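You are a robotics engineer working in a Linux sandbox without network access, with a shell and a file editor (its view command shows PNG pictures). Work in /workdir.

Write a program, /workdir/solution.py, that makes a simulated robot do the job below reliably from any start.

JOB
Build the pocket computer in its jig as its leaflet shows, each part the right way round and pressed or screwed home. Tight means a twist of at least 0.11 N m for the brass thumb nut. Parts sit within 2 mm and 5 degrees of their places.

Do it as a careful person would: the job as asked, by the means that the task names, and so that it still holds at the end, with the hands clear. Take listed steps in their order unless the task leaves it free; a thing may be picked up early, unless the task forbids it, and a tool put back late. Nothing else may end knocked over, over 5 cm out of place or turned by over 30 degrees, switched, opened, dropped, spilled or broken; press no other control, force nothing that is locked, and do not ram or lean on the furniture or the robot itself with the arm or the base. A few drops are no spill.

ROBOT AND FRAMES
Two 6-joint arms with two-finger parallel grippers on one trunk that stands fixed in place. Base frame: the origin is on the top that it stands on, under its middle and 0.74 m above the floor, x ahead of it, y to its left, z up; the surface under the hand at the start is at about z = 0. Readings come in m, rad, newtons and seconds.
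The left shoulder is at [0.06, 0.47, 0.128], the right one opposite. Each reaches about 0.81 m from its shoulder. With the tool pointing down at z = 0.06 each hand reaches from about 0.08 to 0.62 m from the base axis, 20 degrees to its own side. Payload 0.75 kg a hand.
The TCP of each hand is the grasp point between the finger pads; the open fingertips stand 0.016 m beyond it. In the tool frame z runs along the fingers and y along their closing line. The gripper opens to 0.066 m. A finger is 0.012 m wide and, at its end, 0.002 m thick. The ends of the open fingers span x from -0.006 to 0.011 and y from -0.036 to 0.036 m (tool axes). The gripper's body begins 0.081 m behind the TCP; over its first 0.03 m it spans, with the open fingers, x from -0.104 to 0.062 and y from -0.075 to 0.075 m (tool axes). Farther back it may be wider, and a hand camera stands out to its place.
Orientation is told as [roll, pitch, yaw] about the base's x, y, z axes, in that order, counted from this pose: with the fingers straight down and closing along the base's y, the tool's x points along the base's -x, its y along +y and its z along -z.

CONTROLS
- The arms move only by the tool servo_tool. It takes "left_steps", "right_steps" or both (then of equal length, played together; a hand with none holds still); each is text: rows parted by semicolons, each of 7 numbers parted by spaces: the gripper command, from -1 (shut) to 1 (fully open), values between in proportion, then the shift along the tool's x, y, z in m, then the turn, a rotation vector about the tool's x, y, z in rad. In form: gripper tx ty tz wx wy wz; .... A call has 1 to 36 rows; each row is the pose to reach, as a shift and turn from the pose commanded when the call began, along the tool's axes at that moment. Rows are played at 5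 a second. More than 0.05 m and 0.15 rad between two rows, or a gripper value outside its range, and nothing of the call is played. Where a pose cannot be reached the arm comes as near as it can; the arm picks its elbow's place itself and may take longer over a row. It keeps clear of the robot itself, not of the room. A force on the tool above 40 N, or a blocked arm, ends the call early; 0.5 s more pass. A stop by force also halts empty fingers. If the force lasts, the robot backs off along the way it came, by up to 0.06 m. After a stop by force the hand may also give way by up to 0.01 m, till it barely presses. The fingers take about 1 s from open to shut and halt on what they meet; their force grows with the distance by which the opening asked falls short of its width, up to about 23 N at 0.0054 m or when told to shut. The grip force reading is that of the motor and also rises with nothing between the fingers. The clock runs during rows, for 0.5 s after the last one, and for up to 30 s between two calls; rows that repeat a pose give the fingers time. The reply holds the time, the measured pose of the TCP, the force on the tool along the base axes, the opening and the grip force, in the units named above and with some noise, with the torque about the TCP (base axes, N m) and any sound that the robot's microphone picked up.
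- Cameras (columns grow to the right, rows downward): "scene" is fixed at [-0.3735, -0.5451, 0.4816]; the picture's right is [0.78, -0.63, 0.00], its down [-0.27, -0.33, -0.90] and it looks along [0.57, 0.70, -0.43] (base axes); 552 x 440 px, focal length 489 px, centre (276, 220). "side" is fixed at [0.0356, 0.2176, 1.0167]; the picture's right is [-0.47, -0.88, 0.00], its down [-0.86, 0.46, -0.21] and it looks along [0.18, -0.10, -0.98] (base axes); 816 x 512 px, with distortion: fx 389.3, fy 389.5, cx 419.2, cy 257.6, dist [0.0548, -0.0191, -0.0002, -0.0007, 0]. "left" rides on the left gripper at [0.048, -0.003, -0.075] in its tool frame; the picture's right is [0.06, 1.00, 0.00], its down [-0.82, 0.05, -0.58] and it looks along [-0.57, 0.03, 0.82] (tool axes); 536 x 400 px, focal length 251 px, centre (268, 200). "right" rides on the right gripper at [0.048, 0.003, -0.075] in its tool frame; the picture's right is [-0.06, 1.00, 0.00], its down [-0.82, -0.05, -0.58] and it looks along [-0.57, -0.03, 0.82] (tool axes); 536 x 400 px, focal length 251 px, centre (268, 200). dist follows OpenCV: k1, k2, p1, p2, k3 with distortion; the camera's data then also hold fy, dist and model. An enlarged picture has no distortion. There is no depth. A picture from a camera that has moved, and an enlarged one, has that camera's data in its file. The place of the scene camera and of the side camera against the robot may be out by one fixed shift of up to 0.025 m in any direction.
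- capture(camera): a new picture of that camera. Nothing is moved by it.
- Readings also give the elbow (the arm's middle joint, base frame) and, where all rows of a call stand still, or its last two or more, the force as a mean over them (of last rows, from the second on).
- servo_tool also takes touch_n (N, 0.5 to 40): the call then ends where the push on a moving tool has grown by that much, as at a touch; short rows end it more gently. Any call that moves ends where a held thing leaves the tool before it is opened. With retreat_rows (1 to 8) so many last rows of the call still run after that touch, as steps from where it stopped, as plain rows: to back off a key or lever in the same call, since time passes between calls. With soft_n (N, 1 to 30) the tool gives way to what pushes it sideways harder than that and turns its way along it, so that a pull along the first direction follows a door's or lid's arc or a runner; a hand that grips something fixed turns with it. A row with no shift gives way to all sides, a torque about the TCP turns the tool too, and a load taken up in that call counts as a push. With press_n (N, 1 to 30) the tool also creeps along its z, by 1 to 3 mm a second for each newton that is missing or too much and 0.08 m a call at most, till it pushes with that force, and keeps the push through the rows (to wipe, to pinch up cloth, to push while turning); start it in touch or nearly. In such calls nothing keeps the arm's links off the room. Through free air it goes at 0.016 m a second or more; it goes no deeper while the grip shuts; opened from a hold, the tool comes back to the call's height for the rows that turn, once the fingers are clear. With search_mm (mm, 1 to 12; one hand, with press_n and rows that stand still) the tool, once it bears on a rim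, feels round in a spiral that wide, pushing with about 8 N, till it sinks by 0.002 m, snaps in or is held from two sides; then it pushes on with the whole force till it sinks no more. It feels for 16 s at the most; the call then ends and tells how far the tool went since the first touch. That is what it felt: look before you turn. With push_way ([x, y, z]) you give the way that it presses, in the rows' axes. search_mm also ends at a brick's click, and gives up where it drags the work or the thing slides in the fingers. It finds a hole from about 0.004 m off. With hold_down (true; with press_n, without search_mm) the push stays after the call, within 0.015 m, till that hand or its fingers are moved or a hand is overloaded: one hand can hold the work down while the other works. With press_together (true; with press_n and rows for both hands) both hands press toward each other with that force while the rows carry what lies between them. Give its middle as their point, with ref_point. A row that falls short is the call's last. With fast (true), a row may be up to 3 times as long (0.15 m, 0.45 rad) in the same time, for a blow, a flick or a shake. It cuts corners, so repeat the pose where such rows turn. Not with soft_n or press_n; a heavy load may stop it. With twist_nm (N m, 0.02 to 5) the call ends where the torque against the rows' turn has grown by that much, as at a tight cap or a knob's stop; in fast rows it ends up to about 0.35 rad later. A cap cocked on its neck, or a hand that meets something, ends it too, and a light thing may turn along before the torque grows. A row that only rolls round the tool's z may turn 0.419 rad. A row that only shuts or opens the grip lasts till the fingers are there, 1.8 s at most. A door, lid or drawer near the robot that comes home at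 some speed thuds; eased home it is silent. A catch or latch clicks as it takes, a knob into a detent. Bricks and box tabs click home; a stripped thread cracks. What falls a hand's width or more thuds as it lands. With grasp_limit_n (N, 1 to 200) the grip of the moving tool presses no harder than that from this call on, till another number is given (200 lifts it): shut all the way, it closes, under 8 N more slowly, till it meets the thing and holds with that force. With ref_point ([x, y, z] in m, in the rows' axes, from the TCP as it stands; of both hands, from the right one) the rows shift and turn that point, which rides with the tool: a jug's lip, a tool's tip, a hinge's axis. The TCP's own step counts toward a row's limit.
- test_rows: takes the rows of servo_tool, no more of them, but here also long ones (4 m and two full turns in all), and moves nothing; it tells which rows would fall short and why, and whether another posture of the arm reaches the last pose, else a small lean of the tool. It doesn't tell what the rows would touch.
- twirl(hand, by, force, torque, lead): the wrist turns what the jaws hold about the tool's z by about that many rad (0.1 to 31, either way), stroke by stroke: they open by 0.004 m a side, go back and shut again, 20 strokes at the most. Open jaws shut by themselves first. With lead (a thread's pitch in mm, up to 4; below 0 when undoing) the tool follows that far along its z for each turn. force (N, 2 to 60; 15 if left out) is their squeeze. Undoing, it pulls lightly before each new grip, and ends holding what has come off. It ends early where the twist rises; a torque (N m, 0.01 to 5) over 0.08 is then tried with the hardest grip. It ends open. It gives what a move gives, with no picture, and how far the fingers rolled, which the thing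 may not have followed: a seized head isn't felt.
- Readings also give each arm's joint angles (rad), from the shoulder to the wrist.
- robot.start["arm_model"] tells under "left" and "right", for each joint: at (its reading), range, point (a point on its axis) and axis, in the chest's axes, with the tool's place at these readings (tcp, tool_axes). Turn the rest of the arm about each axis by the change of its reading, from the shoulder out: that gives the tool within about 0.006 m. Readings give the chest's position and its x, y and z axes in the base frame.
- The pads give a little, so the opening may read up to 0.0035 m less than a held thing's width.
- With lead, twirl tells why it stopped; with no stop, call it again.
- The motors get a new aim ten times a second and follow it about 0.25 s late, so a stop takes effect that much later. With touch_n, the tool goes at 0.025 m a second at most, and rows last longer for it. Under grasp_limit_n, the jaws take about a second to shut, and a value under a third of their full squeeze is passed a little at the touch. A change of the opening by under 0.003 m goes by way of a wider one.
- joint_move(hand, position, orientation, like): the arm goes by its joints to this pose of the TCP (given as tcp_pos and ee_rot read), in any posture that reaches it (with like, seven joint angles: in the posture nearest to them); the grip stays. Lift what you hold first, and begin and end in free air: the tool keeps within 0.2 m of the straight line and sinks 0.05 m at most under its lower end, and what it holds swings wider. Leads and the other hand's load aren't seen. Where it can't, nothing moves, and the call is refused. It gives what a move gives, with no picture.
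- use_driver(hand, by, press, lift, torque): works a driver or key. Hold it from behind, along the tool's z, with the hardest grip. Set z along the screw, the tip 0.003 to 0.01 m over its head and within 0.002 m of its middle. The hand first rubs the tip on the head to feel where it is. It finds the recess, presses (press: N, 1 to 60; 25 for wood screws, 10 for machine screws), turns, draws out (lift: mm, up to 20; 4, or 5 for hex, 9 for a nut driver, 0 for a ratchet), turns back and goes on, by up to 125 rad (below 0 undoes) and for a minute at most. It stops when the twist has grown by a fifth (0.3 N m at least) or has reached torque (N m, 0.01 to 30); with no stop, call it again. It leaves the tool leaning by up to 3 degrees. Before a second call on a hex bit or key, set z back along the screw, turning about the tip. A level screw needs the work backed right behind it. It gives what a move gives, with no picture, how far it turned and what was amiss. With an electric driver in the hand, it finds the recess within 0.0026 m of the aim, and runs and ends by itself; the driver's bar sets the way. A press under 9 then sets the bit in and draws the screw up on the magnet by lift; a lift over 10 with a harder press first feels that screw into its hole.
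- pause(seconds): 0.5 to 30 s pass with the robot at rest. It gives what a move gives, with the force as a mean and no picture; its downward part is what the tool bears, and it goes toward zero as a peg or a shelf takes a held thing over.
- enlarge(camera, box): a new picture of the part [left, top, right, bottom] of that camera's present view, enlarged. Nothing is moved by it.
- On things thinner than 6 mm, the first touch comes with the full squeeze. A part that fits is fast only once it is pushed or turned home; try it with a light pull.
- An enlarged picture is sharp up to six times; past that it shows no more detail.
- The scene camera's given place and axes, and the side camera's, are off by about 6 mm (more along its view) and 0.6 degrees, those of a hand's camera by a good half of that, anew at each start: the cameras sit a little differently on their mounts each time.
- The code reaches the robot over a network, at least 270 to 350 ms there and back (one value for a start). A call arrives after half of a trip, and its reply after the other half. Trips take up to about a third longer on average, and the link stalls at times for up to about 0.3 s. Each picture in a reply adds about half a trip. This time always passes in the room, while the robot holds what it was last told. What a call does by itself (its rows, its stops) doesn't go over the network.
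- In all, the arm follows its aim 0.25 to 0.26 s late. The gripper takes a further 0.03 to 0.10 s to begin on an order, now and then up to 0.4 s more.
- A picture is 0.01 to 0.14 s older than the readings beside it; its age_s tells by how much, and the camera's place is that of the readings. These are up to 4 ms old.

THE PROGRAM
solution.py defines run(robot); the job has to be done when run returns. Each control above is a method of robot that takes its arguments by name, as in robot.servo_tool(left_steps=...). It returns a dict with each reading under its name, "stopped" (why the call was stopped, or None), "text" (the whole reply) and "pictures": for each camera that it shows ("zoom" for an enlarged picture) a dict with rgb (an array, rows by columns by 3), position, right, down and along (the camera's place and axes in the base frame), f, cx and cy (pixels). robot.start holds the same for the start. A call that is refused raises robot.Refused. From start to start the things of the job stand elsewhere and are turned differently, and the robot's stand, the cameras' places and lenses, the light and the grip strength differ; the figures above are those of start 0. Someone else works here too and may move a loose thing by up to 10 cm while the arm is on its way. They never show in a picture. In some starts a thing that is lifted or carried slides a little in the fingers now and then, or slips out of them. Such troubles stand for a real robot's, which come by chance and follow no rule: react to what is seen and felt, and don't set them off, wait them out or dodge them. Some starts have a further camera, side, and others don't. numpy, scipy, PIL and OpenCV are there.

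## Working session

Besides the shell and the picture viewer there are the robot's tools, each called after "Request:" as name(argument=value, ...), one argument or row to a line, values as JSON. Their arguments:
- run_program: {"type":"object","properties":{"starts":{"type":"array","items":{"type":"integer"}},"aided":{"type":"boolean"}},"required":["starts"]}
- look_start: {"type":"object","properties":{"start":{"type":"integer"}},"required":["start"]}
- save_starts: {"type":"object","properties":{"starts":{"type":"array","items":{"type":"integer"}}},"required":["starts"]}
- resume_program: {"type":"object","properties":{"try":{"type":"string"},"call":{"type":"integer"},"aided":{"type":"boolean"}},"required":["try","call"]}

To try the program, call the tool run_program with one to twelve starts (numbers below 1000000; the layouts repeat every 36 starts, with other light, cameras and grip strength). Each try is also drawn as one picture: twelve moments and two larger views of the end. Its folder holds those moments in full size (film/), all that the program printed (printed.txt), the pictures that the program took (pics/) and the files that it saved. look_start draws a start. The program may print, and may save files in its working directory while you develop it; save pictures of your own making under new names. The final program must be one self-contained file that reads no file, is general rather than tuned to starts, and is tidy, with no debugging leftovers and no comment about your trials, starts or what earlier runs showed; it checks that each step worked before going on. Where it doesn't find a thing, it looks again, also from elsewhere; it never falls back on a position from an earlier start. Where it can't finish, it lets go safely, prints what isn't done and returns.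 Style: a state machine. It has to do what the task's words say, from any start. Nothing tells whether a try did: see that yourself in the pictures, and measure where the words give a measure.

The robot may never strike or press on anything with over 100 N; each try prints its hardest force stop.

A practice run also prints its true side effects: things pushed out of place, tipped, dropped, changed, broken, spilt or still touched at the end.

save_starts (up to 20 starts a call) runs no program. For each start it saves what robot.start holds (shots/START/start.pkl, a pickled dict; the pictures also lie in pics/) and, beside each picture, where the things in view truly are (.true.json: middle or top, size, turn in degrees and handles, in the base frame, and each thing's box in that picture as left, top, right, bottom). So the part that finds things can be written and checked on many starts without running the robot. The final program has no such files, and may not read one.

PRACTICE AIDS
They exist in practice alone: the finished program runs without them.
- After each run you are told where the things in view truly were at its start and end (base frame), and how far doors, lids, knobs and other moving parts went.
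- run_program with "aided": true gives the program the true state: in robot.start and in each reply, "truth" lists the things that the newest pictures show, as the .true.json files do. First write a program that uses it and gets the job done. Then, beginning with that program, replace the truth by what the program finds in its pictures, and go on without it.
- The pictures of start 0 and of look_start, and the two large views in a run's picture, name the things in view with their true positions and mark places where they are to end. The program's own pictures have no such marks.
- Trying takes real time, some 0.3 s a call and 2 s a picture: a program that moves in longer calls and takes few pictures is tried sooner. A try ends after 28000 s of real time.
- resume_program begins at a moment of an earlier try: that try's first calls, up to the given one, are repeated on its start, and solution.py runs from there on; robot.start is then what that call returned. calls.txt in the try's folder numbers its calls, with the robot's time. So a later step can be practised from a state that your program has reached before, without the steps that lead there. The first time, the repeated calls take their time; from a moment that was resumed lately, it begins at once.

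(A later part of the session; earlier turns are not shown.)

```bash
cd /workdir/dev; cat finder.py bench.py parts.py
```

```text
from arm import *

# ---------------------------------------------------------------------------- finding things


def shades(rgb):
    """Logarithmic brightness and two measures of hue."""
    opponent = rgb @ OPPONENT.T
    return np.concatenate([np.log(opponent[..., :1] + 20), opponent[..., 1:] / (opponent[..., :1] + 25)], -1)


def resemblance(shade, material, shadow=0.15):
    """How much shades look like a material that may lie in a shadow of some depth, from 0 to 1."""
    expected = shades(np.array(COLOURS[material], np.float32))
    saturation = norm(expected[1:])
    along = expected[1:] / saturation if saturation > 0.01 else np.array([1, 0], np.float32)
    brighter, hue = shade[..., 0] - expected[0], shade[..., 1:] - 0.8 * expected[1:]
    brighter = brighter - np.clip(brighter, -shadow, 0)
    distance = ((brighter / 0.3) ** 2 + (hue @ along / (0.06 + 0.2 * saturation)) ** 2
                + (hue @ (along[::-1] * (1, -1)) / (0.07 + 0.12 * saturation)) ** 2)
    return (1 / (1 + (distance / 4) ** 3)).astype(np.float32)


class Pattern:
    """A shape as seen from above, for finding it in a picture that is mapped onto the bench."""

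    def __init__(self, shape, period):
        self.radius = norm(shape.corners[:, :2], axis=1).max()
        self.cell = np.clip(self.radius / 14, 1.3 * MM, 3 * MM)
        self.half = int((self.radius + 0.012) / self.cell) + 1
        axis = np.arange(-self.half, self.half + 1) * self.cell
        x, y = np.meshgrid(axis, axis)
        depth, _, solid, _ = cast([(shape, pose(np.diag([1.0, -1, -1]), (0, 0, 5)))],
                                  np.c_[x.ravel() / 5, -y.ravel() / 5, np.ones(x.size)])
        self.height = np.median(5 - depth[solid >= 0])
        material = np.array([s.material for s in shape.solids] + ["table"])[solid].reshape(x.shape)
        gap = cv2.distanceTransform((material == "table").astype(np.uint8), cv2.DIST_L2, 3) * self.cell
        masks = {name: material == name for name in set(material.ravel()) - {"table"}}
        self.materials = sorted(masks, key=lambda name: -masks[name].sum())[:3]
        shares = np.array([masks[name].sum() for name in self.materials]) ** 0.5
        layers = [masks[name] / masks[name].sum() * 0.65 * share / shares.sum()
                  for name, share in zip(self.materials, shares)]
        rim = (gap > 0.002 + 0.15 * self.height) & (gap < 0.008 + 0.3 * self.height)
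        self.materials.append("table")
        self.layers = np.dstack(layers + [0.35 * rim / rim.sum()]).astype(np.float32)
        count = max(1, int(period * self.radius / (2.5 * self.cell)))
        self.yaws = np.arange(count) * period / count

    def matches(self, view, hidden, low, high, count, level=0.0):
        """The best poses between two corners, at a level above the bench."""
        x, y = np.meshgrid(*[np.arange(a - self.half * self.cell, b + self.half * self.cell, self.cell)
                             for a, b in zip(low, high)])
        pixels = view.project(apply(inv(view.place), np.dstack([x, y, np.full_like(x, level + self.height)])))
        seen = view.shows(pixels, 0) & (sample(hidden, pixels / 4)[..., 0] < 0.5)
        if seen.sum() < 50:
            return []
        left, top, width, height = cv2.boundingRect(seen.astype(np.uint8))
        crop = np.s_[max(top - self.half, 0):top + height + self.half, max(left - self.half, 0):left + width + self.half]
        x, y, pixels, seen = x[crop], y[crop], pixels[crop], seen[crop]
        if min(x.shape) <= 2 * self.half:
            return []
        shade = shades(sample(view.rgb, pixels))
        maps = np.dstack([np.where(seen, resemblance(shade, name), np.float32(0.35)) for name in self.materials])
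        scores = np.array([cv2.matchTemplate(maps, cv2.warpAffine(
            self.layers, cv2.getRotationMatrix2D((self.half, self.half), -yaw / DEG, 1), self.layers.shape[:2]),
            cv2.TM_CCORR) for yaw in self.yaws])
        best, found = scores.max(0), []
        while len(found) < count and best.max() > 0.5:
            row, column = np.unravel_index(best.argmax(), best.shape)
            middle = row + self.half, column + self.half
            yaw = self.yaws[scores[:, row, column].argmax()]
            found.append((best.max(), flat_pose(x[middle], y[middle], level, yaw)))
            cv2.circle(best, (int(column), int(row)), int(0.7 * self.radius / self.cell), 0, -1)
        return found


def hidden_pixels(view, bodies):
    """Where bodies cover the picture, at a quarter of its size."""
    columns, rows = np.meshgrid(*[np.arange(0, size, 4) for size in view.size])
    covered = cast(bodies, view.rays(np.c_[columns.ravel(), rows.ravel()]))[1] >= 0
    return covered.reshape(rows.shape).astype(np.float32)


def likeness(view, shape, place, others):
    """How well the picture has the shape's colours, and what share of the shape is in sight."""
    outline = view.project(apply(place, shape.corners))
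    low, high = np.maximum(outline.min(0), -view.size), np.minimum(outline.max(0), 2 * view.size)
    step = max(math.sqrt(max(np.prod(high - low), 1) / 4000), 0.7)
    pixels = np.dstack(np.meshgrid(*[np.arange(a, b, step) for a, b in zip(low, high)])).reshape(-1, 2)
    depth, _, solid, _ = cast([(shape, place)], view.rays(pixels))
    shown = np.flatnonzero((solid >= 0) & view.shows(pixels, 0))
    shown = shown[cast(others, view.rays(pixels[shown]))[0] > depth[shown]]
    if len(shown) < 10:
        return 0.0, 0.0
    shade = shades(sample(view.rgb, pixels[shown]))
    material = np.array([s.material for s in shape.solids])[solid[shown]]
    names, counts = np.unique(material, return_counts=True)
    shadow = np.interp(place[2, 3], (0.12, 0.22), (0.8, 0.15))       # the hand's own
    means = [resemblance(shade[material == name], name, shadow).mean() + 0.1 for name in names]
    weights = counts ** 0.5 * np.minimum(counts * step ** 2 / 60, 1)
    return math.exp(np.average(np.log(means), weights=weights)) - 0.1, len(shown) / (solid >= 0).sum()


def facing(view, shape, place, others):
    """From 1 where a shape's orange or red mark shows on the expected side, to -1 where it shows on the other."""
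    marks = [solid for solid in shape.solids if solid.material in ("orange", "red")]
    if not marks:
        return 1.0
    middle = np.r_[marks[0].corners.mean(0)[:2], marks[0].corners[:, 2].max()]
    patch = middle + np.array([(x, y, 0) for x in range(-3, 4) for y in range(-3, 4)]) * MM
    votes = []
    for side in (1, -1):
        points = apply(place, patch * (side, side, 1))
        pixels = view.project(points)
        if view.shows(pixels).all() and (cast(others, view.rays(pixels))[0] > points[:, 2]).all():
            rgb = sample(view.rgb, pixels)
            redness = np.percentile((rgb[:, 0] - rgb[:, 2]) / (rgb.mean(1) + 25), 85)
            votes.append(side * np.clip((redness - 0.42) / 0.12, -1, 1))
    return np.mean(votes) if votes else 0.0
from finder import *

# ---------------------------------------------------------------------------- the bench

HAND_SPHERES = np.array([(0, y, -88, 30) for y in (-55, -27, 0, 27, 55)] + [
    (48, 0, -82, 18), (-80, 0, -108, 32), (-45, 0, -112, 26), (0, 0, -135, 35), (0, 0, -185, 40)]) * MM
FINGER_SPHERES = np.array([(2, 18, -48, 26), (3, 9, -14, 15), (4, 3, 9, 7)]) * MM
GUARD_SPHERES = np.array([(0, -41, -41, 144), (0, 41, -41, 144), (-66, 0, -98, 131), (-7, 0, -150, 196)]) * MM
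MAST = [((0, 0, 0), (0, 0, 0.02), 0.044), ((0, 0, 0.02), (0, 0, 0.07), 0.034), ((0, 0, 0.08), (-0.17, 0, 0.55), 0.021)]
NEIGHBOURS = np.array([[(437, 95, 0), (600, 215, 42)], [(437, 160, 0), (600, 215, 78)], [(490, 235, 0), (900, 430, 270)],
                       [(-900, 55, 0), (-530, 300, 270)]]) * MM      # boxes round the bench's other gear, from the jig
SIGHT_LINE = np.array([-0.24, 0.0, 0.97])       # in the tool's frame: the camera's clear view past the fingers
ARM_ERRORS = np.r_[np.array([1.8, 0.5, 0.5, 3.5, 2.5, 2.0]) * DEG, [4 * MM] * 3, [0.3 * DEG] * 3, [2 * MM] * 3]


def upright(x, y, z, yaw=0.0):
    """The tool's pose with the fingers straight down."""
    return flat_pose(x, y, z, yaw) @ pose(TOOL_DOWN)


def raised(place, height):
    return pose(None, UP * height) @ place


def camera_doubt(place, shift_mm, turn_deg):
    """Covariance of a thing's pose in a camera's frame that comes from not knowing the camera's pose."""
    carry = adjoint(inv(place))
    return carry @ spread(shift_mm, turn_deg) @ carry.T


def segment_distance(points, start, end):
    start, way = np.array(start), np.subtract(end, start)
    return norm(points - start - np.clip((points - start) @ way / (way @ way), 0, 1)[:, None] * way, axis=1)


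class Thing:
    """Something on the bench; `period` is the turn after which it looks the same."""

    def __init__(self, name, shape, period=2 * math.pi):
        self.name, self.shape, self.period = name, shape, period
        self.pattern = Pattern(shape, period)
        self.place = None


class Bench:
    """What is known of the workplace, and safe motion and seeing within it."""

    def __init__(self, robot):
        self.arms = [Arm(robot, "left"), Arm(robot, "right")]
        self.jig = Thing("jig", Shape(jig_shape().solids + shell_shape().solids))
        self.leaflet = Thing("leaflet", leaflet_shape())
        self.sightings, self.finger_fits = [], []

    # -- moving safely

    def clearance(self, arm, posture, opening=OPEN, load=None, floor=-1.0):
        """How far a hand and the points that it carries are from anything tall and from the robot's own guard."""
        tool, joints, _ = arm.chain.forward(posture + arm.errors[:6])
        fingers = FINGER_SPHERES + (0, opening / 2, 0, 0)
        spheres = np.vstack([HAND_SPHERES, fingers, fingers * (1, -1, 1, 1)])
        if load is not None:
            spheres = np.vstack([spheres, np.c_[load, np.zeros(len(load))]])
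        centres, foot = apply(tool, spheres[:, :3]), joints[1] * (1, 1, 0)
        rods = MAST + [(foot, joints[1], 0.07), (joints[1], joints[2], 0.03)]
        gaps = [segment_distance(centres, start, end) - radius for start, end, radius in rods]
        gaps += [np.maximum(norm(centres[:, :2] - foot[:2], axis=1) - 0.105, centres[:, 2] - 0.03), centres[:, 2] - floor]
        guard = norm(apply(tool, GUARD_SPHERES[:, :3]) - foot - 0.034 * UP, axis=1) - GUARD_SPHERES[:, 3]
        if self.jig.place is not None:
            points = apply(inv(self.jig.place), centres)
            gaps += [norm(points - np.clip(points, low, high), axis=1) for low, high in NEIGHBOURS]
        if self.leaflet.place is None:
            gaps.append(np.maximum((0.44 - centres[:, 0]) * 0.866 + centres[:, 2] * 0.5, centres[:, 2] - 0.27))
        else:
            x, y, z = apply(inv(self.leaflet.place), centres).T
            gaps.append(norm(np.maximum([z * 0.5 - y * 0.866, abs(x) - 0.21, z - 0.265, y - 0.2], 0), axis=0))
        return min((np.min(gaps, 0) - spheres[:, 3]).min(), guard.min())

    def route(self, arm, goal, load=None):
        """Postures that lead to a goal over the parts and clear of the mast and the leaflet."""
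        start = arm.posture
        height = max(arm.tool()[2, 3], arm.tool(goal)[2, 3], 0.12)
        hub = arm.solve(upright(0.25, 0.22 * arm.side, min(height, 0.24)))
        routes = [[goal], [np.r_[start[:5], goal[5]], goal], [np.r_[goal[:5], start[5]], goal],
                  [np.r_[hub[:5], (start[5] + goal[5]) / 2], goal],
                  [np.r_[hub[:5], start[5]], np.r_[hub[:5], goal[5]], goal]]

        def room(postures):
            return min(self.clearance(arm, posture, arm.opening, load, 0.035) for posture in postures)

        enough = min(0.02, room([start, goal]) - 0.002)
        return max(routes, key=lambda way: min(enough, room(np.vstack(
            [np.linspace(a, b, 14) for a, b in zip([start] + way, way)]))))

    def travel(self, arm, goal, load=None):
        """Takes a hand to a posture, after moving the other one out of its way."""
        if goal is None:
            raise Blocked(f"a place is out of the {arm.hand} arm's reach")
        other = self.arms[arm is self.arms[0]]
        if other.tool()[1, 3] * other.side < 0.34 and not self.parking(arm, goal):
            self.park(other)
        arm.glide(self.route(arm, goal, load))

    def parking(self, arm, goal):
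        return arm.tool(goal)[1, 3] * arm.side > 0.34 and arm.tool(goal)[2, 3] > 0.19

    def park(self, arm):
        goal = arm.solve(upright(0.26, 0.38 * arm.side, 0.2))
        self.travel(arm, goal)

    def viewpoint(self, arm, point, distance, yaw=0.0):
        """A posture from which the camera has a clear view of a point, as nearly from above as it can."""
        outward = point[:2] - arm.chain.points[0, :2]
        axis = np.r_[outward[1], -outward[0], 0] / norm(outward)
        for lean in (0, 12, 24, 36, 48):
            for swing in (0, 30, -30, 60, -60, 90, -90, 135, -135, 180):
                rotation = turn(axis * lean * DEG) @ upright(0, 0, 0, yaw + swing * DEG)[:3, :3]
                posture = arm.solve(pose(rotation, point - rotation @ (arm.mount()[:3, 3] + SIGHT_LINE * distance)))
                if posture is not None and self.clearance(arm, posture, floor=0.035) > 0.02:
                    return posture
        return None

    def look_at(self, arm, point, distance, yaw=0.0):
        """A picture of a point; None if the arm cannot get a view of it."""
        try:
            self.travel(arm, self.viewpoint(arm, np.array(point, float), distance, yaw))
        except Setback:
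            return None
        return arm.look()

    # -- calibration

    def sight_jig(self, arm, view):
        """Fits the jig in a picture and improves the arm's calibration with it. False if it is not there."""
        shape = self.jig.shape
        if any(sighting[0] is arm for sighting in self.sightings):
            guesses = [self.jig.place]
        else:
            matches = self.jig.pattern.matches(view, hidden_pixels(view, [view.fingers]), (0.1, -0.25), (0.4, 0.25), 3)
            guesses = [place @ flat_pose(0, 0, 0, yaw) for _, place in matches for yaw in (0, math.pi)]
        priors = [inv(view.place) @ guess for guess in guesses]
        fits = [fit([view], shape, prior, camera_doubt(prior, 3, 1) + spread((5, 5, 12), 3), [view.fingers])
                for prior in priors]
        best = max(fits, key=lambda found: found.support, default=None)
        if best is None or best.support < 0.72 or best.count < 120:
            return False
        if self.jig.place is None:
            seen = view.place @ best.place
            self.jig.place = flat_pose(*seen[:2, 3], 0, yaw_of(seen))
        self.sightings.append((arm, view.posture, best))
        self.calibrate()
        return True

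    def sight_fingers(self, arm, view):
        """Fits the fingertips in a picture, which tells where the camera sits on the hand."""
        shape, place = view.fingers
        found = fit([view], shape, place, spread(3.5, 0.15))
        if found.support > 0.6:
            self.finger_fits.append((arm, found))

    def calibrate(self):
        """Solves for the errors of both arms and the jig's place from all sightings."""
        prior = np.r_[ARM_ERRORS, ARM_ERRORS, 1, 1, 1] ** -2.0
        for _ in range(4):
            normal = np.diag(prior)
            pull = -prior * np.r_[self.arms[0].errors, self.arms[1].errors, 0, 0, 0]
            terms = []
            for arm, posture, found in self.sightings:
                _, points, axes = arm.chain.forward(posture + arm.errors[:6])
                tool, to_jig = arm.tool(posture), adjoint(inv(self.jig.place))
                twists = np.c_[np.cross(points + arm.errors[12:], axes), axes].T
                effect = -to_jig @ np.c_[twists, adjoint(tool), np.eye(6, 3)]
                terms.append((arm, effect, np.eye(6)[:, [0, 1, 5]],
                              pose_step(inv(self.jig.place) @ tool @ arm.mount() @ found.place),
                              4 * found.covariance + camera_doubt(found.place, 0.3, 0.08)))
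            for arm, found in self.finger_fits:
                terms.append((arm, -np.eye(6, 15, 6), np.zeros((6, 3)), pose_step(arm.mount() @ found.place),
                              4 * found.covariance + spread(0.1, (1, 1, 0.1))))
            for arm, effect, jig_effect, miss, covariance in terms:
                jacobian = np.c_[effect * (arm is self.arms[0]), effect * (arm is self.arms[1]), jig_effect]
                normal += jacobian.T @ inv(covariance) @ jacobian
                pull += jacobian.T @ inv(covariance) @ miss
            change = np.linalg.solve(normal, pull)
            for arm, part in zip(self.arms, (change[:15], change[15:30])):
                arm.errors += part
            self.jig.place = self.jig.place @ flat_pose(change[30], change[31], 0, change[32])

    def learn_arm(self, arm):
        """Calibrates an arm by looking at the jig from several sides."""
        first = (0.24, 0.04, 0) if self.jig.place is None else self.jig.place[:3, 3]
        for point in (first, (0.2, 0.12, 0), (0.2, -0.12, 0), (0.3, 0.0, 0)):
            view = self.look_at(arm, point, 0.33)
            if view is not None:
                self.sight_fingers(arm, view)
                view.fingers = (view.fingers[0], inv(arm.mount()))
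                if self.sight_jig(arm, view):
                    break
        else:
            raise Setback("the jig was not found")
        seen = 0
        for shift, distance, yaw in ((0.12, 0.3, 0), (0.0, 0.21, 80), (0.09, 0.22, 10), (-0.03, 0.2, -80), (0, 0.2, 0)):
            view = self.look_at(arm, self.jig.place[:3, 3] + (0, shift * arm.side, 0), distance, yaw * DEG)
            if view is not None:
                self.sight_fingers(arm, view)
                seen += self.sight_jig(arm, view)
        if seen < 3:
            raise Setback(f"the {arm.hand} camera could not make out the jig")

    def survey(self, arm, attempt=0):
        """Pictures of an arm's half of the bench, from other places at each attempt."""
        lanes, distance, yaw = (((0.22,), 0.34, 0), ((0.1, 0.32), 0.27, 30), ((0.14, 0.36), 0.3, -60))[attempt % 3]
        points = [(x, lane * arm.side, 0) for way, lane in zip((1, -1), lanes) for x in np.linspace(0, 0.55, 6)[::way]]
        return [view for view in (self.look_at(arm, point, distance, yaw * DEG) for point in points) if view is not None]
from bench import *

# ---------------------------------------------------------------------------- the parts and their seats

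LOOSE, SNAP, THREAD = "loose", "snap", "thread"
ANY_WAY = 15 * DEG
TILTS = (0, 10, -10, 20, -20, 30, -30)


class Hold:
    """A way to hold a part: the tool's pose in the part's frame, and the width between the fingers."""

    def __init__(self, height, yaw, width, tilt, tip, shift=0):
        rotation = turn((0, tilt * DEG, 0)) @ TOOL_DOWN
        self.tool = (flat_pose(shift * MM, 0, (height + 5 * math.sin(abs(tilt) * DEG)) * MM, yaw * DEG)
                     @ pose(rotation, -rotation @ tip))
        self.width, self.tilt, self.cost = width * MM, tilt, (tilt / 12) ** 2
        self.opening = min(self.width + 0.010, OPEN)
        self.grounded = height == 0


class Part(Thing):
    """A part of the computer. Lengths are in mm.

    It rests on `base`, at the place `seat` in the jig. It is still free at the height `rim` above its seat, has
    found its way in below the height `entry`, and comes down `aside` to pass what stands next to the seat.
    Each grip, and the place to press on it, is the height of the fingertips, the yaw of the tool and the width
    between the fingers. Spare grips, which have a shift along the part as well, only serve to move it on the
    bench. A catch takes less than `force`. A landmark helps to place other parts once it is in."""

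    def __init__(self, name, shape, base, seat, fastening=LOOSE, rim=0.0, entry=0.0, aside=0.0, grips=(), spares=(),
                 press=None, force=0, period=2 * math.pi, repeat=0.0, landmark=True):
        super().__init__(name, shape, period)
        self.base, self.seat, self.fastening = base, flat_pose(*np.array(seat) * MM), fastening
        self.rim, self.entry, self.aside, self.repeat = rim * MM, entry * MM, aside * MM, repeat * MM
        self.force, self.landmark, self.small = force, landmark, self.pattern.radius < 0.022
        tip = FINGERTIP * (fastening != THREAD, 1, 1)
        self.holds = [Hold(height, yaw + flip, width, tilt, tip) for height, yaw, width in grips
                      for flip in (0, 180) for tilt in TILTS]
        self.spares = [Hold(height, yaw + flip, width, tilt, tip, side * shift) for height, yaw, width, shift in spares
                       for side in (SIDES if shift else (0,)) for flip in (0, 180) for tilt in TILTS]
        self.presses = [Hold(press[0], press[1] + flip, press[2], 0, tip) for flip in (0, 180) if press]
        self.spin = 5 if period == ANY_WAY else None        # the turn that cannot be seen, as an index into a step
        self.play = spread((5, 5, 3), (0.7, 0.7, 4))        # how far it may be from where it was seen from afar
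        self.built_in, self.doubt, self.not_at = None, None, []

    def narrowed(self, doubt):
        """A covariance without the turn that cannot be seen on a round part."""
        doubt = doubt.copy()
        if self.spin is not None:
            doubt[self.spin], doubt[:, self.spin], doubt[self.spin, self.spin] = 0, 0, 1e-10
        return doubt

    def turns(self):
        """The turns that leave the part as it is."""
        return [flat_pose(0, 0, 0, yaw) for yaw in np.arange(0, 6.28, self.period)]

    def home(self):
        """Its seat in the jig, as its base really lies."""
        return self.base.built_in @ inv(self.base.seat) @ self.seat

    def covers(self, other):
        """Whether this part, in its seat, hides all of another one."""
        corners = apply(inv(self.seat) @ other.seat, other.shape.corners)
        return (other.seat[2, 3] < self.seat[2, 3] and (corners[:, :2] > self.shape.low[:2]).all()
                and (corners[:, :2] < self.shape.high[:2]).all())

    def rests_on(self, other):
        return self is other or (self.base is not None and self.base.rests_on(other))


def kit():
    """The back shell, and after it the parts in the leaflet's order."""
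    shell = Part("back shell", shell_shape(), None, (0, 0, 0))
    shell.built_in = shell.seat
    board = Part("main board", board_shape(), shell, (0, 30, 12.9), LOOSE, 7.5, 2,
                 grips=[(0, 0, 50)], spares=[(0, 0, 50, 28)])
    processor = Part("processor module", processor_shape(), board, (-28, 27, 14.9), SNAP, 3, 5,
                     grips=[(1.5, 90, 44)], spares=[(1.5, 0, 30, 0), (1.5, 0, 30, 12)], press=(4.8, 90, 35), force=10)
    sink = Part("copper heat sink", sink_shape(), board, (-28, 27, 21), SNAP, 3.5, 5,
                grips=[(1.5, 0, 28), (1.5, 90, 28)], press=(10, 0, 11), force=10, period=90 * DEG, landmark=False)
    speaker = Part("round speaker", speaker_shape(), board, (30, 27, 14.9), LOOSE, 4, 1.8,
                   grips=[(6, 90, 28)], period=ANY_WAY, landmark=False)
    cells = [Part("lithium cell", cell_shape(), shell, (x, -33, 11.4), SNAP, 15, 10.5,
                  grips=[(3.5, 0, 18)], spares=[(3.5, 90, 49.5, 0), (3.5, 0, 18, 14)], press=(18, 90, 24), force=18,
                  landmark=False) for x in (-28, 28)]
    for cell in cells:
        cell.spin, cell.play = 3, spread((5, 5, 4), (0, 8, 5))
    frame = Part("middle frame", frame_shape(), shell, (0, 0, 8.9), LOOSE, 15, 1.8,
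                 grips=[(17, 0, 16)], spares=[(17, 0, 16, 25)])
    nuts = [Part("brass thumb nut", nut_shape(), shell, (x, 0, 31.9), THREAD, 9.5, 6.8,
                 grips=[(0, 0, 15)], period=ANY_WAY, landmark=False) for x in STUDS]
    screen = Part("screen unit", screen_shape(), frame, (0, 36, 27.9), SNAP, 4.5, 6, 3,
                  grips=[(7, 0, 56)], spares=[(4, 0, 56, 25)], press=(11, 0, 50), force=28)
    keyboard = Part("keyboard unit", keyboard_shape(), frame, (0, -36, 27.9), SNAP, 4.5, 6, -3,
                    grips=[(7.3, 0, 56)], spares=[(4, 0, 56, 25)], press=(11, 0, 50), force=28, repeat=11)
    return [shell, board, processor, sink, speaker, *cells, frame, *nuts, screen, keyboard]
```

```bash
cd /workdir/dev; cat seeing.py planner.py
```

```text
from parts import *

# ---------------------------------------------------------------------------- keeping track of the parts

WORK_AREA = np.array([(-0.12, -0.52), (0.64, 0.52)])
LEAFLET_SLOPE = np.array([0, 0.5, 0.866])


def ruling(views, places):
    """How clearly the leaflet's thin lines and the dark pictures between them show, for each of its possible places."""
    rows = [(x, 0, 0) + LEAFLET_SLOPE * h for h in (6, 93, 180, 267) for x in np.linspace(-190, 190, 20)]
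    columns = [(x, 0, 0) + LEAFLET_SLOPE * h for x in np.linspace(-201, 201, 5) for h in np.linspace(15, 260, 16)]
    lines = np.array(rows + columns) * MM
    across = np.array([LEAFLET_SLOPE] * len(rows) + [(1, 0, 0)] * len(columns)) * 4 * MM
    pictures = np.array([(x + dx, 0, 0) + LEAFLET_SLOPE * (h + dh) for x in (-151, -50, 50, 151) for h in (42, 129, 216)
                         for dx in (-15, 0, 15) for dh in (-8, 8)]) * MM
    total = np.zeros(len(places))
    for view in views:
        grey = np.log(cv2.GaussianBlur(view.image[..., 0], (0, 0), 0.7).clip(1) + 10)
        grey[cv2.resize(hidden_pixels(view, [view.fingers]), view.size) > 0] = 0
        grey[[0, -1]], grey[:, [0, -1]] = 0, 0
        seen = inv(view.place) @ places
        rotations, shifts = seen[:, :3, :3].transpose(0, 2, 1), seen[:, None, :3, 3]
        left, line, right, picture = (sample(grey, view.project(points @ rotations + shifts))[..., 0]
                                      for points in (lines - across, lines, lines + across, pictures))
        darker, lighter = np.minimum(left, right), np.maximum(left, right)
        total += ((np.clip(darker - line, 0, 0.04) - np.clip(line - lighter, 0, 0.04)) * (darker > 4.9)).sum(1) / 0.04
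        total += (np.clip((5.0 - picture) / 0.15, -1, 1) * (picture > 2.5)).sum(1)
    return total


def merged(parts, frame=np.eye(4)):
    """The solids of built-in parts, in a frame that is given in the jig's."""
    return [solid.moved(inv(frame) @ part.built_in, not part.landmark) for part in parts for solid in part.shape.solids]


class Lookout(Bench):
    """Finds the parts and follows them from picture to picture."""

    def __init__(self, robot):
        super().__init__(robot)
        self.shell, *self.parts = kit()
        self.plate, self.rack = jig_shape(), rack_shape()
        self.rebuild()

    def built(self):
        return [part for part in [self.shell] + self.parts if part.built_in is not None]

    def rebuild(self):
        self.assembly = Shape(self.plate.solids + merged(self.built()))

    def bodies(self, without=None):
        """The shapes and places of all that is known to lie on the bench."""
        bodies = [(self.assembly, self.jig.place), (self.rack, self.jig.place)]
        bodies += [(part.shape, part.place) for part in self.parts if part.place is not None and part is not without]
        return bodies + [(self.leaflet.shape, self.leaflet.place)] * (self.leaflet.place is not None)

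    def scenery(self, view, without=None):
        return [(shape, inv(view.place) @ place) for shape, place in self.bodies(without)] + [view.fingers]

    def find_leaflet(self, views):
        """Searches the space behind the jig for the leaflet, ever closer round the best places so far."""
        random = np.random.default_rng(0)
        trials = random.uniform((-0.2, 0.16, -12 * DEG), (0.2, 0.3, 12 * DEG), (8000, 3))
        for width in (1.0, 0.7, 0.4, 0.2, 0.1):
            places = np.array([self.jig.place @ flat_pose(x, y, 0, yaw) for x, y, yaw in trials])
            scores = ruling(views, places)
            best = trials[np.argsort(-scores)[:int(60 * width)]]
            trials = random.choice(best, 1500) + random.normal(size=(1500, 3)) * (8 * MM, 6 * MM, 2 * DEG) * width
        self.leaflet.score = scores.max()  # dev
        if scores.max() > 100:
            self.leaflet.place = places[scores.argmax()]

    # -- loose parts

    def rate(self, view, part, found, others):
        """Gives a fit its score for the part being there, from 0 to 1."""
        like, shown = likeness(view, part.shape, found.place, others)
        found.facing = facing(view, part.shape, found.place, others)
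        found.like, found.shown = like, shown  # dev
        found.score = (math.sqrt(found.support * like) * min(1.0, shown / 0.25, found.count / 10)
                       * np.interp(found.facing, (-1, 0, 1), (0.6, 0.9, 1)))
        return found

    def examine(self, view, part, place, doubt):
        """Fits a part near a place. Rows of like features are also tried one feature further on."""
        others, doubt = self.scenery(view, part), part.narrowed(doubt)
        fits = [fit([view] + view.close_ups, part.shape, inv(view.place) @ place, doubt, others)]
        if part.repeat and doubt[0, 0] > (0.2 * part.repeat) ** 2:
            starts = [fits[0].place @ flat_pose(side * part.repeat, 0) for side in SIDES]
            fits += [refine([view], part.shape, start, start, doubt, others) for start in starts]
        return max((self.rate(view, part, found, others) for found in fits), key=lambda found: found.score)

    def resting_level(self, part):
        """The height of the flat surface on which a loose part lies; None if it lies across things."""
        from_above = inv(upright(*part.place[:2, 3], 5))
        points = apply(from_above @ part.place, 0.6 * part.shape.corners)
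        depth = cast([(shape, from_above @ place) for shape, place in self.bodies(part)], points / points[:, 2:])[0]
        levels = 5 - np.minimum(depth, 5)
        flat = np.ptp(levels) < 0.5 * MM and abs(levels[0] - part.place[2, 3]) < 0.006
        return levels[0] if flat else None

    def adopt(self, view, part, found):
        part.place, part.doubt = view.place @ found.place, 4 * found.covariance + spread(0.05, 0.01)

    def adopt_best(self, part, guesses, doubt):
        """Tries guesses [(view, place)] both ways round. False if the part is at none of them."""
        results = [(self.examine(view, part, place @ flat_pose(0, 0, 0, flip), doubt), view)
                   for view, place in guesses for flip in ((0, math.pi) if part.period > math.pi else (0,))]
        found, view = max(results, key=lambda result: result[0].score, default=(None, None))
        if found is None:
            return False
        note("discover", part.name, found, (view.place @ found.place)[:3, 3] / MM, view, part)
        if found.score > 0.6:
            self.adopt(view, part, found)
        return found.score > 0.6

    def discover(self, part, views):
        """Searches pictures for a part that lies on the bench."""
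        candidates = []
        for view in views:
            hidden = hidden_pixels(view, [body for body in self.scenery(view, part) if body[0] is not self.rack])
            middle = view.place[:2, 3] + 0.12 * view.place[:2, 2]
            low, high = np.maximum(middle - 0.3, WORK_AREA[0]), np.minimum(middle + 0.3, WORK_AREA[1])
            if (low < high).all():
                candidates += [(score, view, place) for score, place in part.pattern.matches(view, hidden, low, high, 2)]
        taken = [other.place[:2, 3] for other in self.parts if other is not part and other.place is not None]
        candidates = [c for c in candidates if all(norm(c[2][:2, 3] - spot) > 0.014 for spot in taken + part.not_at[-1:])]
        return self.adopt_best(part, [c[1:] for c in sorted(candidates, key=lambda c: -c[0])[:5]], part.play)

    def discover_fallen(self, part, view, last):
        """Searches a picture for a part that may lie askew on other things, near the pose where it was lost."""
        hidden, (x, y, z) = hidden_pixels(view, [view.fingers]), last[:3, 3]
        levels = np.arange(0.002, min(z + 0.008, 0.05), 0.008)
        matches = [match for level in levels
                   for match in part.pattern.matches(view, hidden, last[:2, 3] - 0.08, last[:2, 3] + 0.08, 2, level)]
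        places = [flat_pose(x, y, level, yaw_of(last)) for level in levels]
        places += [place for _, place in sorted(matches, key=lambda match: -match[0])[:8]]
        twins = [self.jig.place @ other.built_in for other in self.built() if other.name == part.name]
        twins += [other.place for other in self.parts if other.name == part.name and other.place is not None]
        places = [place for place in places if all(norm(place[:2, 3] - twin[:2, 3]) > 0.014 for twin in twins)]
        return self.adopt_best(part, [(view, place) for place in places], spread(4, (9, 9, 6)))

    # -- the assembly

    def sight_assembly(self, view, expected, shift_mm, turn_deg, load=()):
        """Where a picture shows the jig with all that is built in; None if it does not."""
        prior = inv(view.place) @ expected
        others = [view.fingers] + [(shape, inv(view.place) @ place) for shape, place in load]
        found = fit([view], self.assembly, prior, camera_doubt(prior, shift_mm, turn_deg), others)
        note("jig", found, offset(expected, view.place @ found.place), view, (self.assembly, found.place, others))
        return view.place @ found.place if found.support > 0.55 else None

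    def sight_base(self, view, jig, base):
        """Follows the little that a built-in part, with all that rests on it, has shifted in the jig."""
        riders = [part for part in self.built() if part.rests_on(base)]
        rest = Shape(self.plate.solids + merged([part for part in self.built() if part not in riders]))
        shape, seen = Shape(merged(riders, base.built_in)), inv(view.place) @ jig
        prior = seen @ base.built_in
        found = fit([view], shape, prior, spread((0.6, 0.6, 0.01), (0.01, 0.01, 0.4)), [view.fingers, (rest, seen)])
        note("base", base.name, found, offset(prior, found.place), view, (shape, found.place, [view.fingers, (rest, seen)]))
        if found.support > 0.6:
            change = inv(seen) @ found.place @ inv(base.built_in)
            for part in riders:
                part.built_in = change @ part.built_in
            self.rebuild()
from seeing import *

# ---------------------------------------------------------------------------- choosing hand and hold

CARRY_HEIGHT = 0.06
RELAY_COST = 2.5


class Move:
    """One hand's way of taking a part to its seat or, as a relay, to a spot on the bench."""

    def __init__(self, arm, hold, source, target, cost, relay=False):
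        self.arm, self.hold, self.source, self.target, self.cost, self.relay = arm, hold, source, target, cost, relay


def affordable(options):
    """The options whose first item, the cost, is finite; the cheapest first."""
    return sorted((option for option in options if option[0] < math.inf), key=lambda option: option[0])


def finger_points(opening):
    """Points on the outside of both fingers, in the tool's frame."""
    return np.array([(x, side * (opening / MM / 2 + y), 16 - h) for side in SIDES for h in (0, 4, 8, 14, 20, 28, 40)
                     for x in (-1.3 - 0.35 * h, 3.7, 8.7 + 0.19 * h) for y in (0, 1.7 + 0.465 * h)]) * MM


class Planner(Lookout):

    def reach_cost(self, arm, hold, place):
        """How awkward it is for an arm to hold a part at a place and to lift it from there."""
        tool = place @ hold.tool
        posture = arm.solve(tool)
        above = None if posture is None else arm.solve(raised(tool, CARRY_HEIGHT + 0.015 - place[2, 3]))
        if above is None or max(abs(posture[5]), abs(above[5])) > 2.9:
            return math.inf
        room = min(self.clearance(arm, each, hold.opening) for each in (posture, above))
        if room < -0.004:
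            return math.inf
        return (max(0.02 - room, 0) / 0.008) ** 2 + (max(0.8 - above[ELBOW], 0) / 0.25) ** 2

    def crowd_cost(self, part, hold, place):
        """How near the open fingers come to the part's neighbours."""
        points = apply(place @ hold.tool, finger_points(hold.opening))
        gap = min(shape.distance(apply(inv(at), points), 0.005) for shape, at in self.bodies(part))
        return ((0.005 - gap) / 0.002) ** 2

    def take_cost(self, arm, part, hold, place):
        cost = self.reach_cost(arm, hold, place)
        return cost + self.crowd_cost(part, hold, place) if cost < math.inf else cost

    def seat_of(self, part):
        return self.jig.place @ part.home()

    def takes(self, part, arm, hold, place):
        """The cheapest way of taking a part that lies at a place with a hold: its cost and the part's pose."""
        return min(((self.take_cost(arm, part, hold, place @ twist), place @ twist) for twist in part.turns()),
                   key=lambda option: option[0])

    def on_stud(self, part):
        misfit = inv(self.seat_of(part)) @ part.place
        return part.fastening == THREAD and norm(misfit[:2, 3]) < 0.007 and misfit[2, 3] > -0.01

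    def plan(self, part, views):
        """The next move of a part: to its seat, or else to a free spot from which it can go there."""
        seat = self.seat_of(part)
        endings = affordable((hold.cost + self.reach_cost(arm, hold, seat), arm, hold)
                             for arm in self.arms for hold in part.holds if part.fastening != THREAD or not hold.tilt)
        if not endings:
            raise Setback(f"no hand can reach the seat of the {part.name}")
        if self.on_stud(part):
            _, arm, hold = min(endings, key=lambda option: option[0] - option[1].solve(seat @ option[2].tool)[ELBOW])
            return Move(arm, hold, seat, seat, 0.0)
        best = Move(None, None, None, None, math.inf)
        for cost, arm, hold in endings:
            if cost < best.cost:
                take, source = self.takes(part, arm, hold, part.place)
                if cost + take < best.cost:
                    best = Move(arm, hold, source, seat, cost + take)
        if best.cost > RELAY_COST + endings[0][0]:
            best = self.plan_relay(part, endings, views, best)
        if best.arm is None:
            raise Setback(f"no hand can take the {part.name}")
        return best

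    def plan_relay(self, part, endings, views, best):
        options = ((self.takes(part, arm, hold, part.place), arm, hold)
                   for arm in self.arms for hold in part.holds + part.spares)
        starts = affordable((cost + 0.3 * hold.cost + (hold in part.spares), arm, hold, source)
                            for (cost, source), arm, hold in options)[:6]
        if not starts:
            return best
        floor = RELAY_COST + starts[0][0] + endings[0][0]
        for spot_cost, spot in self.free_spots(part, views, starts[0][1], endings[0][1]):
            if floor + spot_cost > best.cost - 0.2:
                break
            first = min(((cost + self.take_cost(arm, part, hold, spot), arm, hold, source)
                         for cost, arm, hold, source in starts), key=lambda option: option[0])
            if first[0] < math.inf:
                second = min(cost + self.take_cost(arm, part, hold, spot) for cost, arm, hold in endings[:6])
                total = RELAY_COST + spot_cost + first[0] + second
                if total < best.cost:
                    best = Move(*first[1:], spot, total, relay=True)
        return best

    def free_spots(self, part, views, giver, taker, count=150):
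        """Poses on the bench where a part would lie clear of everything, those in easy reach first."""
        cell = 0.004
        x, y = np.meshgrid(*[np.arange(low, high, cell) for low, high in WORK_AREA.T])
        floor = np.dstack([x, y, np.zeros_like(x)])
        bare = np.zeros(x.shape, bool)
        for view in views:
            seen = apply(inv(view.place), floor)
            pixels = view.project(seen)
            shade = shades(sample(view.rgb, pixels))
            bare |= (view.shows(pixels) & (norm(seen, axis=2) < 1.35 * view.place[2, 3]) & (shade[..., 0] > 4.95)
                     & (norm(shade[..., 1:], axis=2) < 0.08))
        bare = bare.astype(np.uint8)
        for shape, place in self.bodies(part):
            outline = cv2.convexHull(np.rint((apply(place, shape.corners)[:, :2] - WORK_AREA[0]) / cell).astype(np.int32))
            cv2.fillConvexPoly(bare, outline, 0)
        bare[(x < 0.06) & (abs(y) < 0.15)] = 0
        room = cv2.distanceTransform(bare, cv2.DIST_L2, 5) * cell
        footprint = np.array([(a, b, 0) for a in np.linspace(part.shape.low[0], part.shape.high[0], 9)
                              for b in np.linspace(part.shape.low[1], part.shape.high[1], 7)])
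        centres = floor[::3, ::3][room[::3, ::3] > 0.015]
        stretch = np.max([norm(centres[:, :2] - arm.chain.points[0, :2], axis=1) for arm in (giver, taker)], 0)
        awkward = ((np.maximum(stretch - 0.52, 0) / 0.06) ** 2 + (np.maximum(0.15 - norm(centres, axis=1), 0) / 0.04) ** 2
                   + norm(centres - self.jig.place[:3, 3], axis=1))
        spots = []
        for yaw in np.arange(12) * 30 * DEG:
            points = centres[:, None] + apply(flat_pose(0, 0, 0, yaw), footprint)
            gap = sample(room, (points[..., :2] - WORK_AREA[0]) / cell)[..., 0].min(1)
            cost = (np.maximum(0.025 - gap, 0) / 0.012) ** 2 + awkward
            spots += [(c, flat_pose(*centre, yaw)) for c, centre in zip(cost[gap > 0.007], centres[gap > 0.007])]
        spots = affordable(spots)
        return [spots[rank] for rank in np.arange(count) ** 2 // 20 + np.arange(count) if rank < len(spots)]
```

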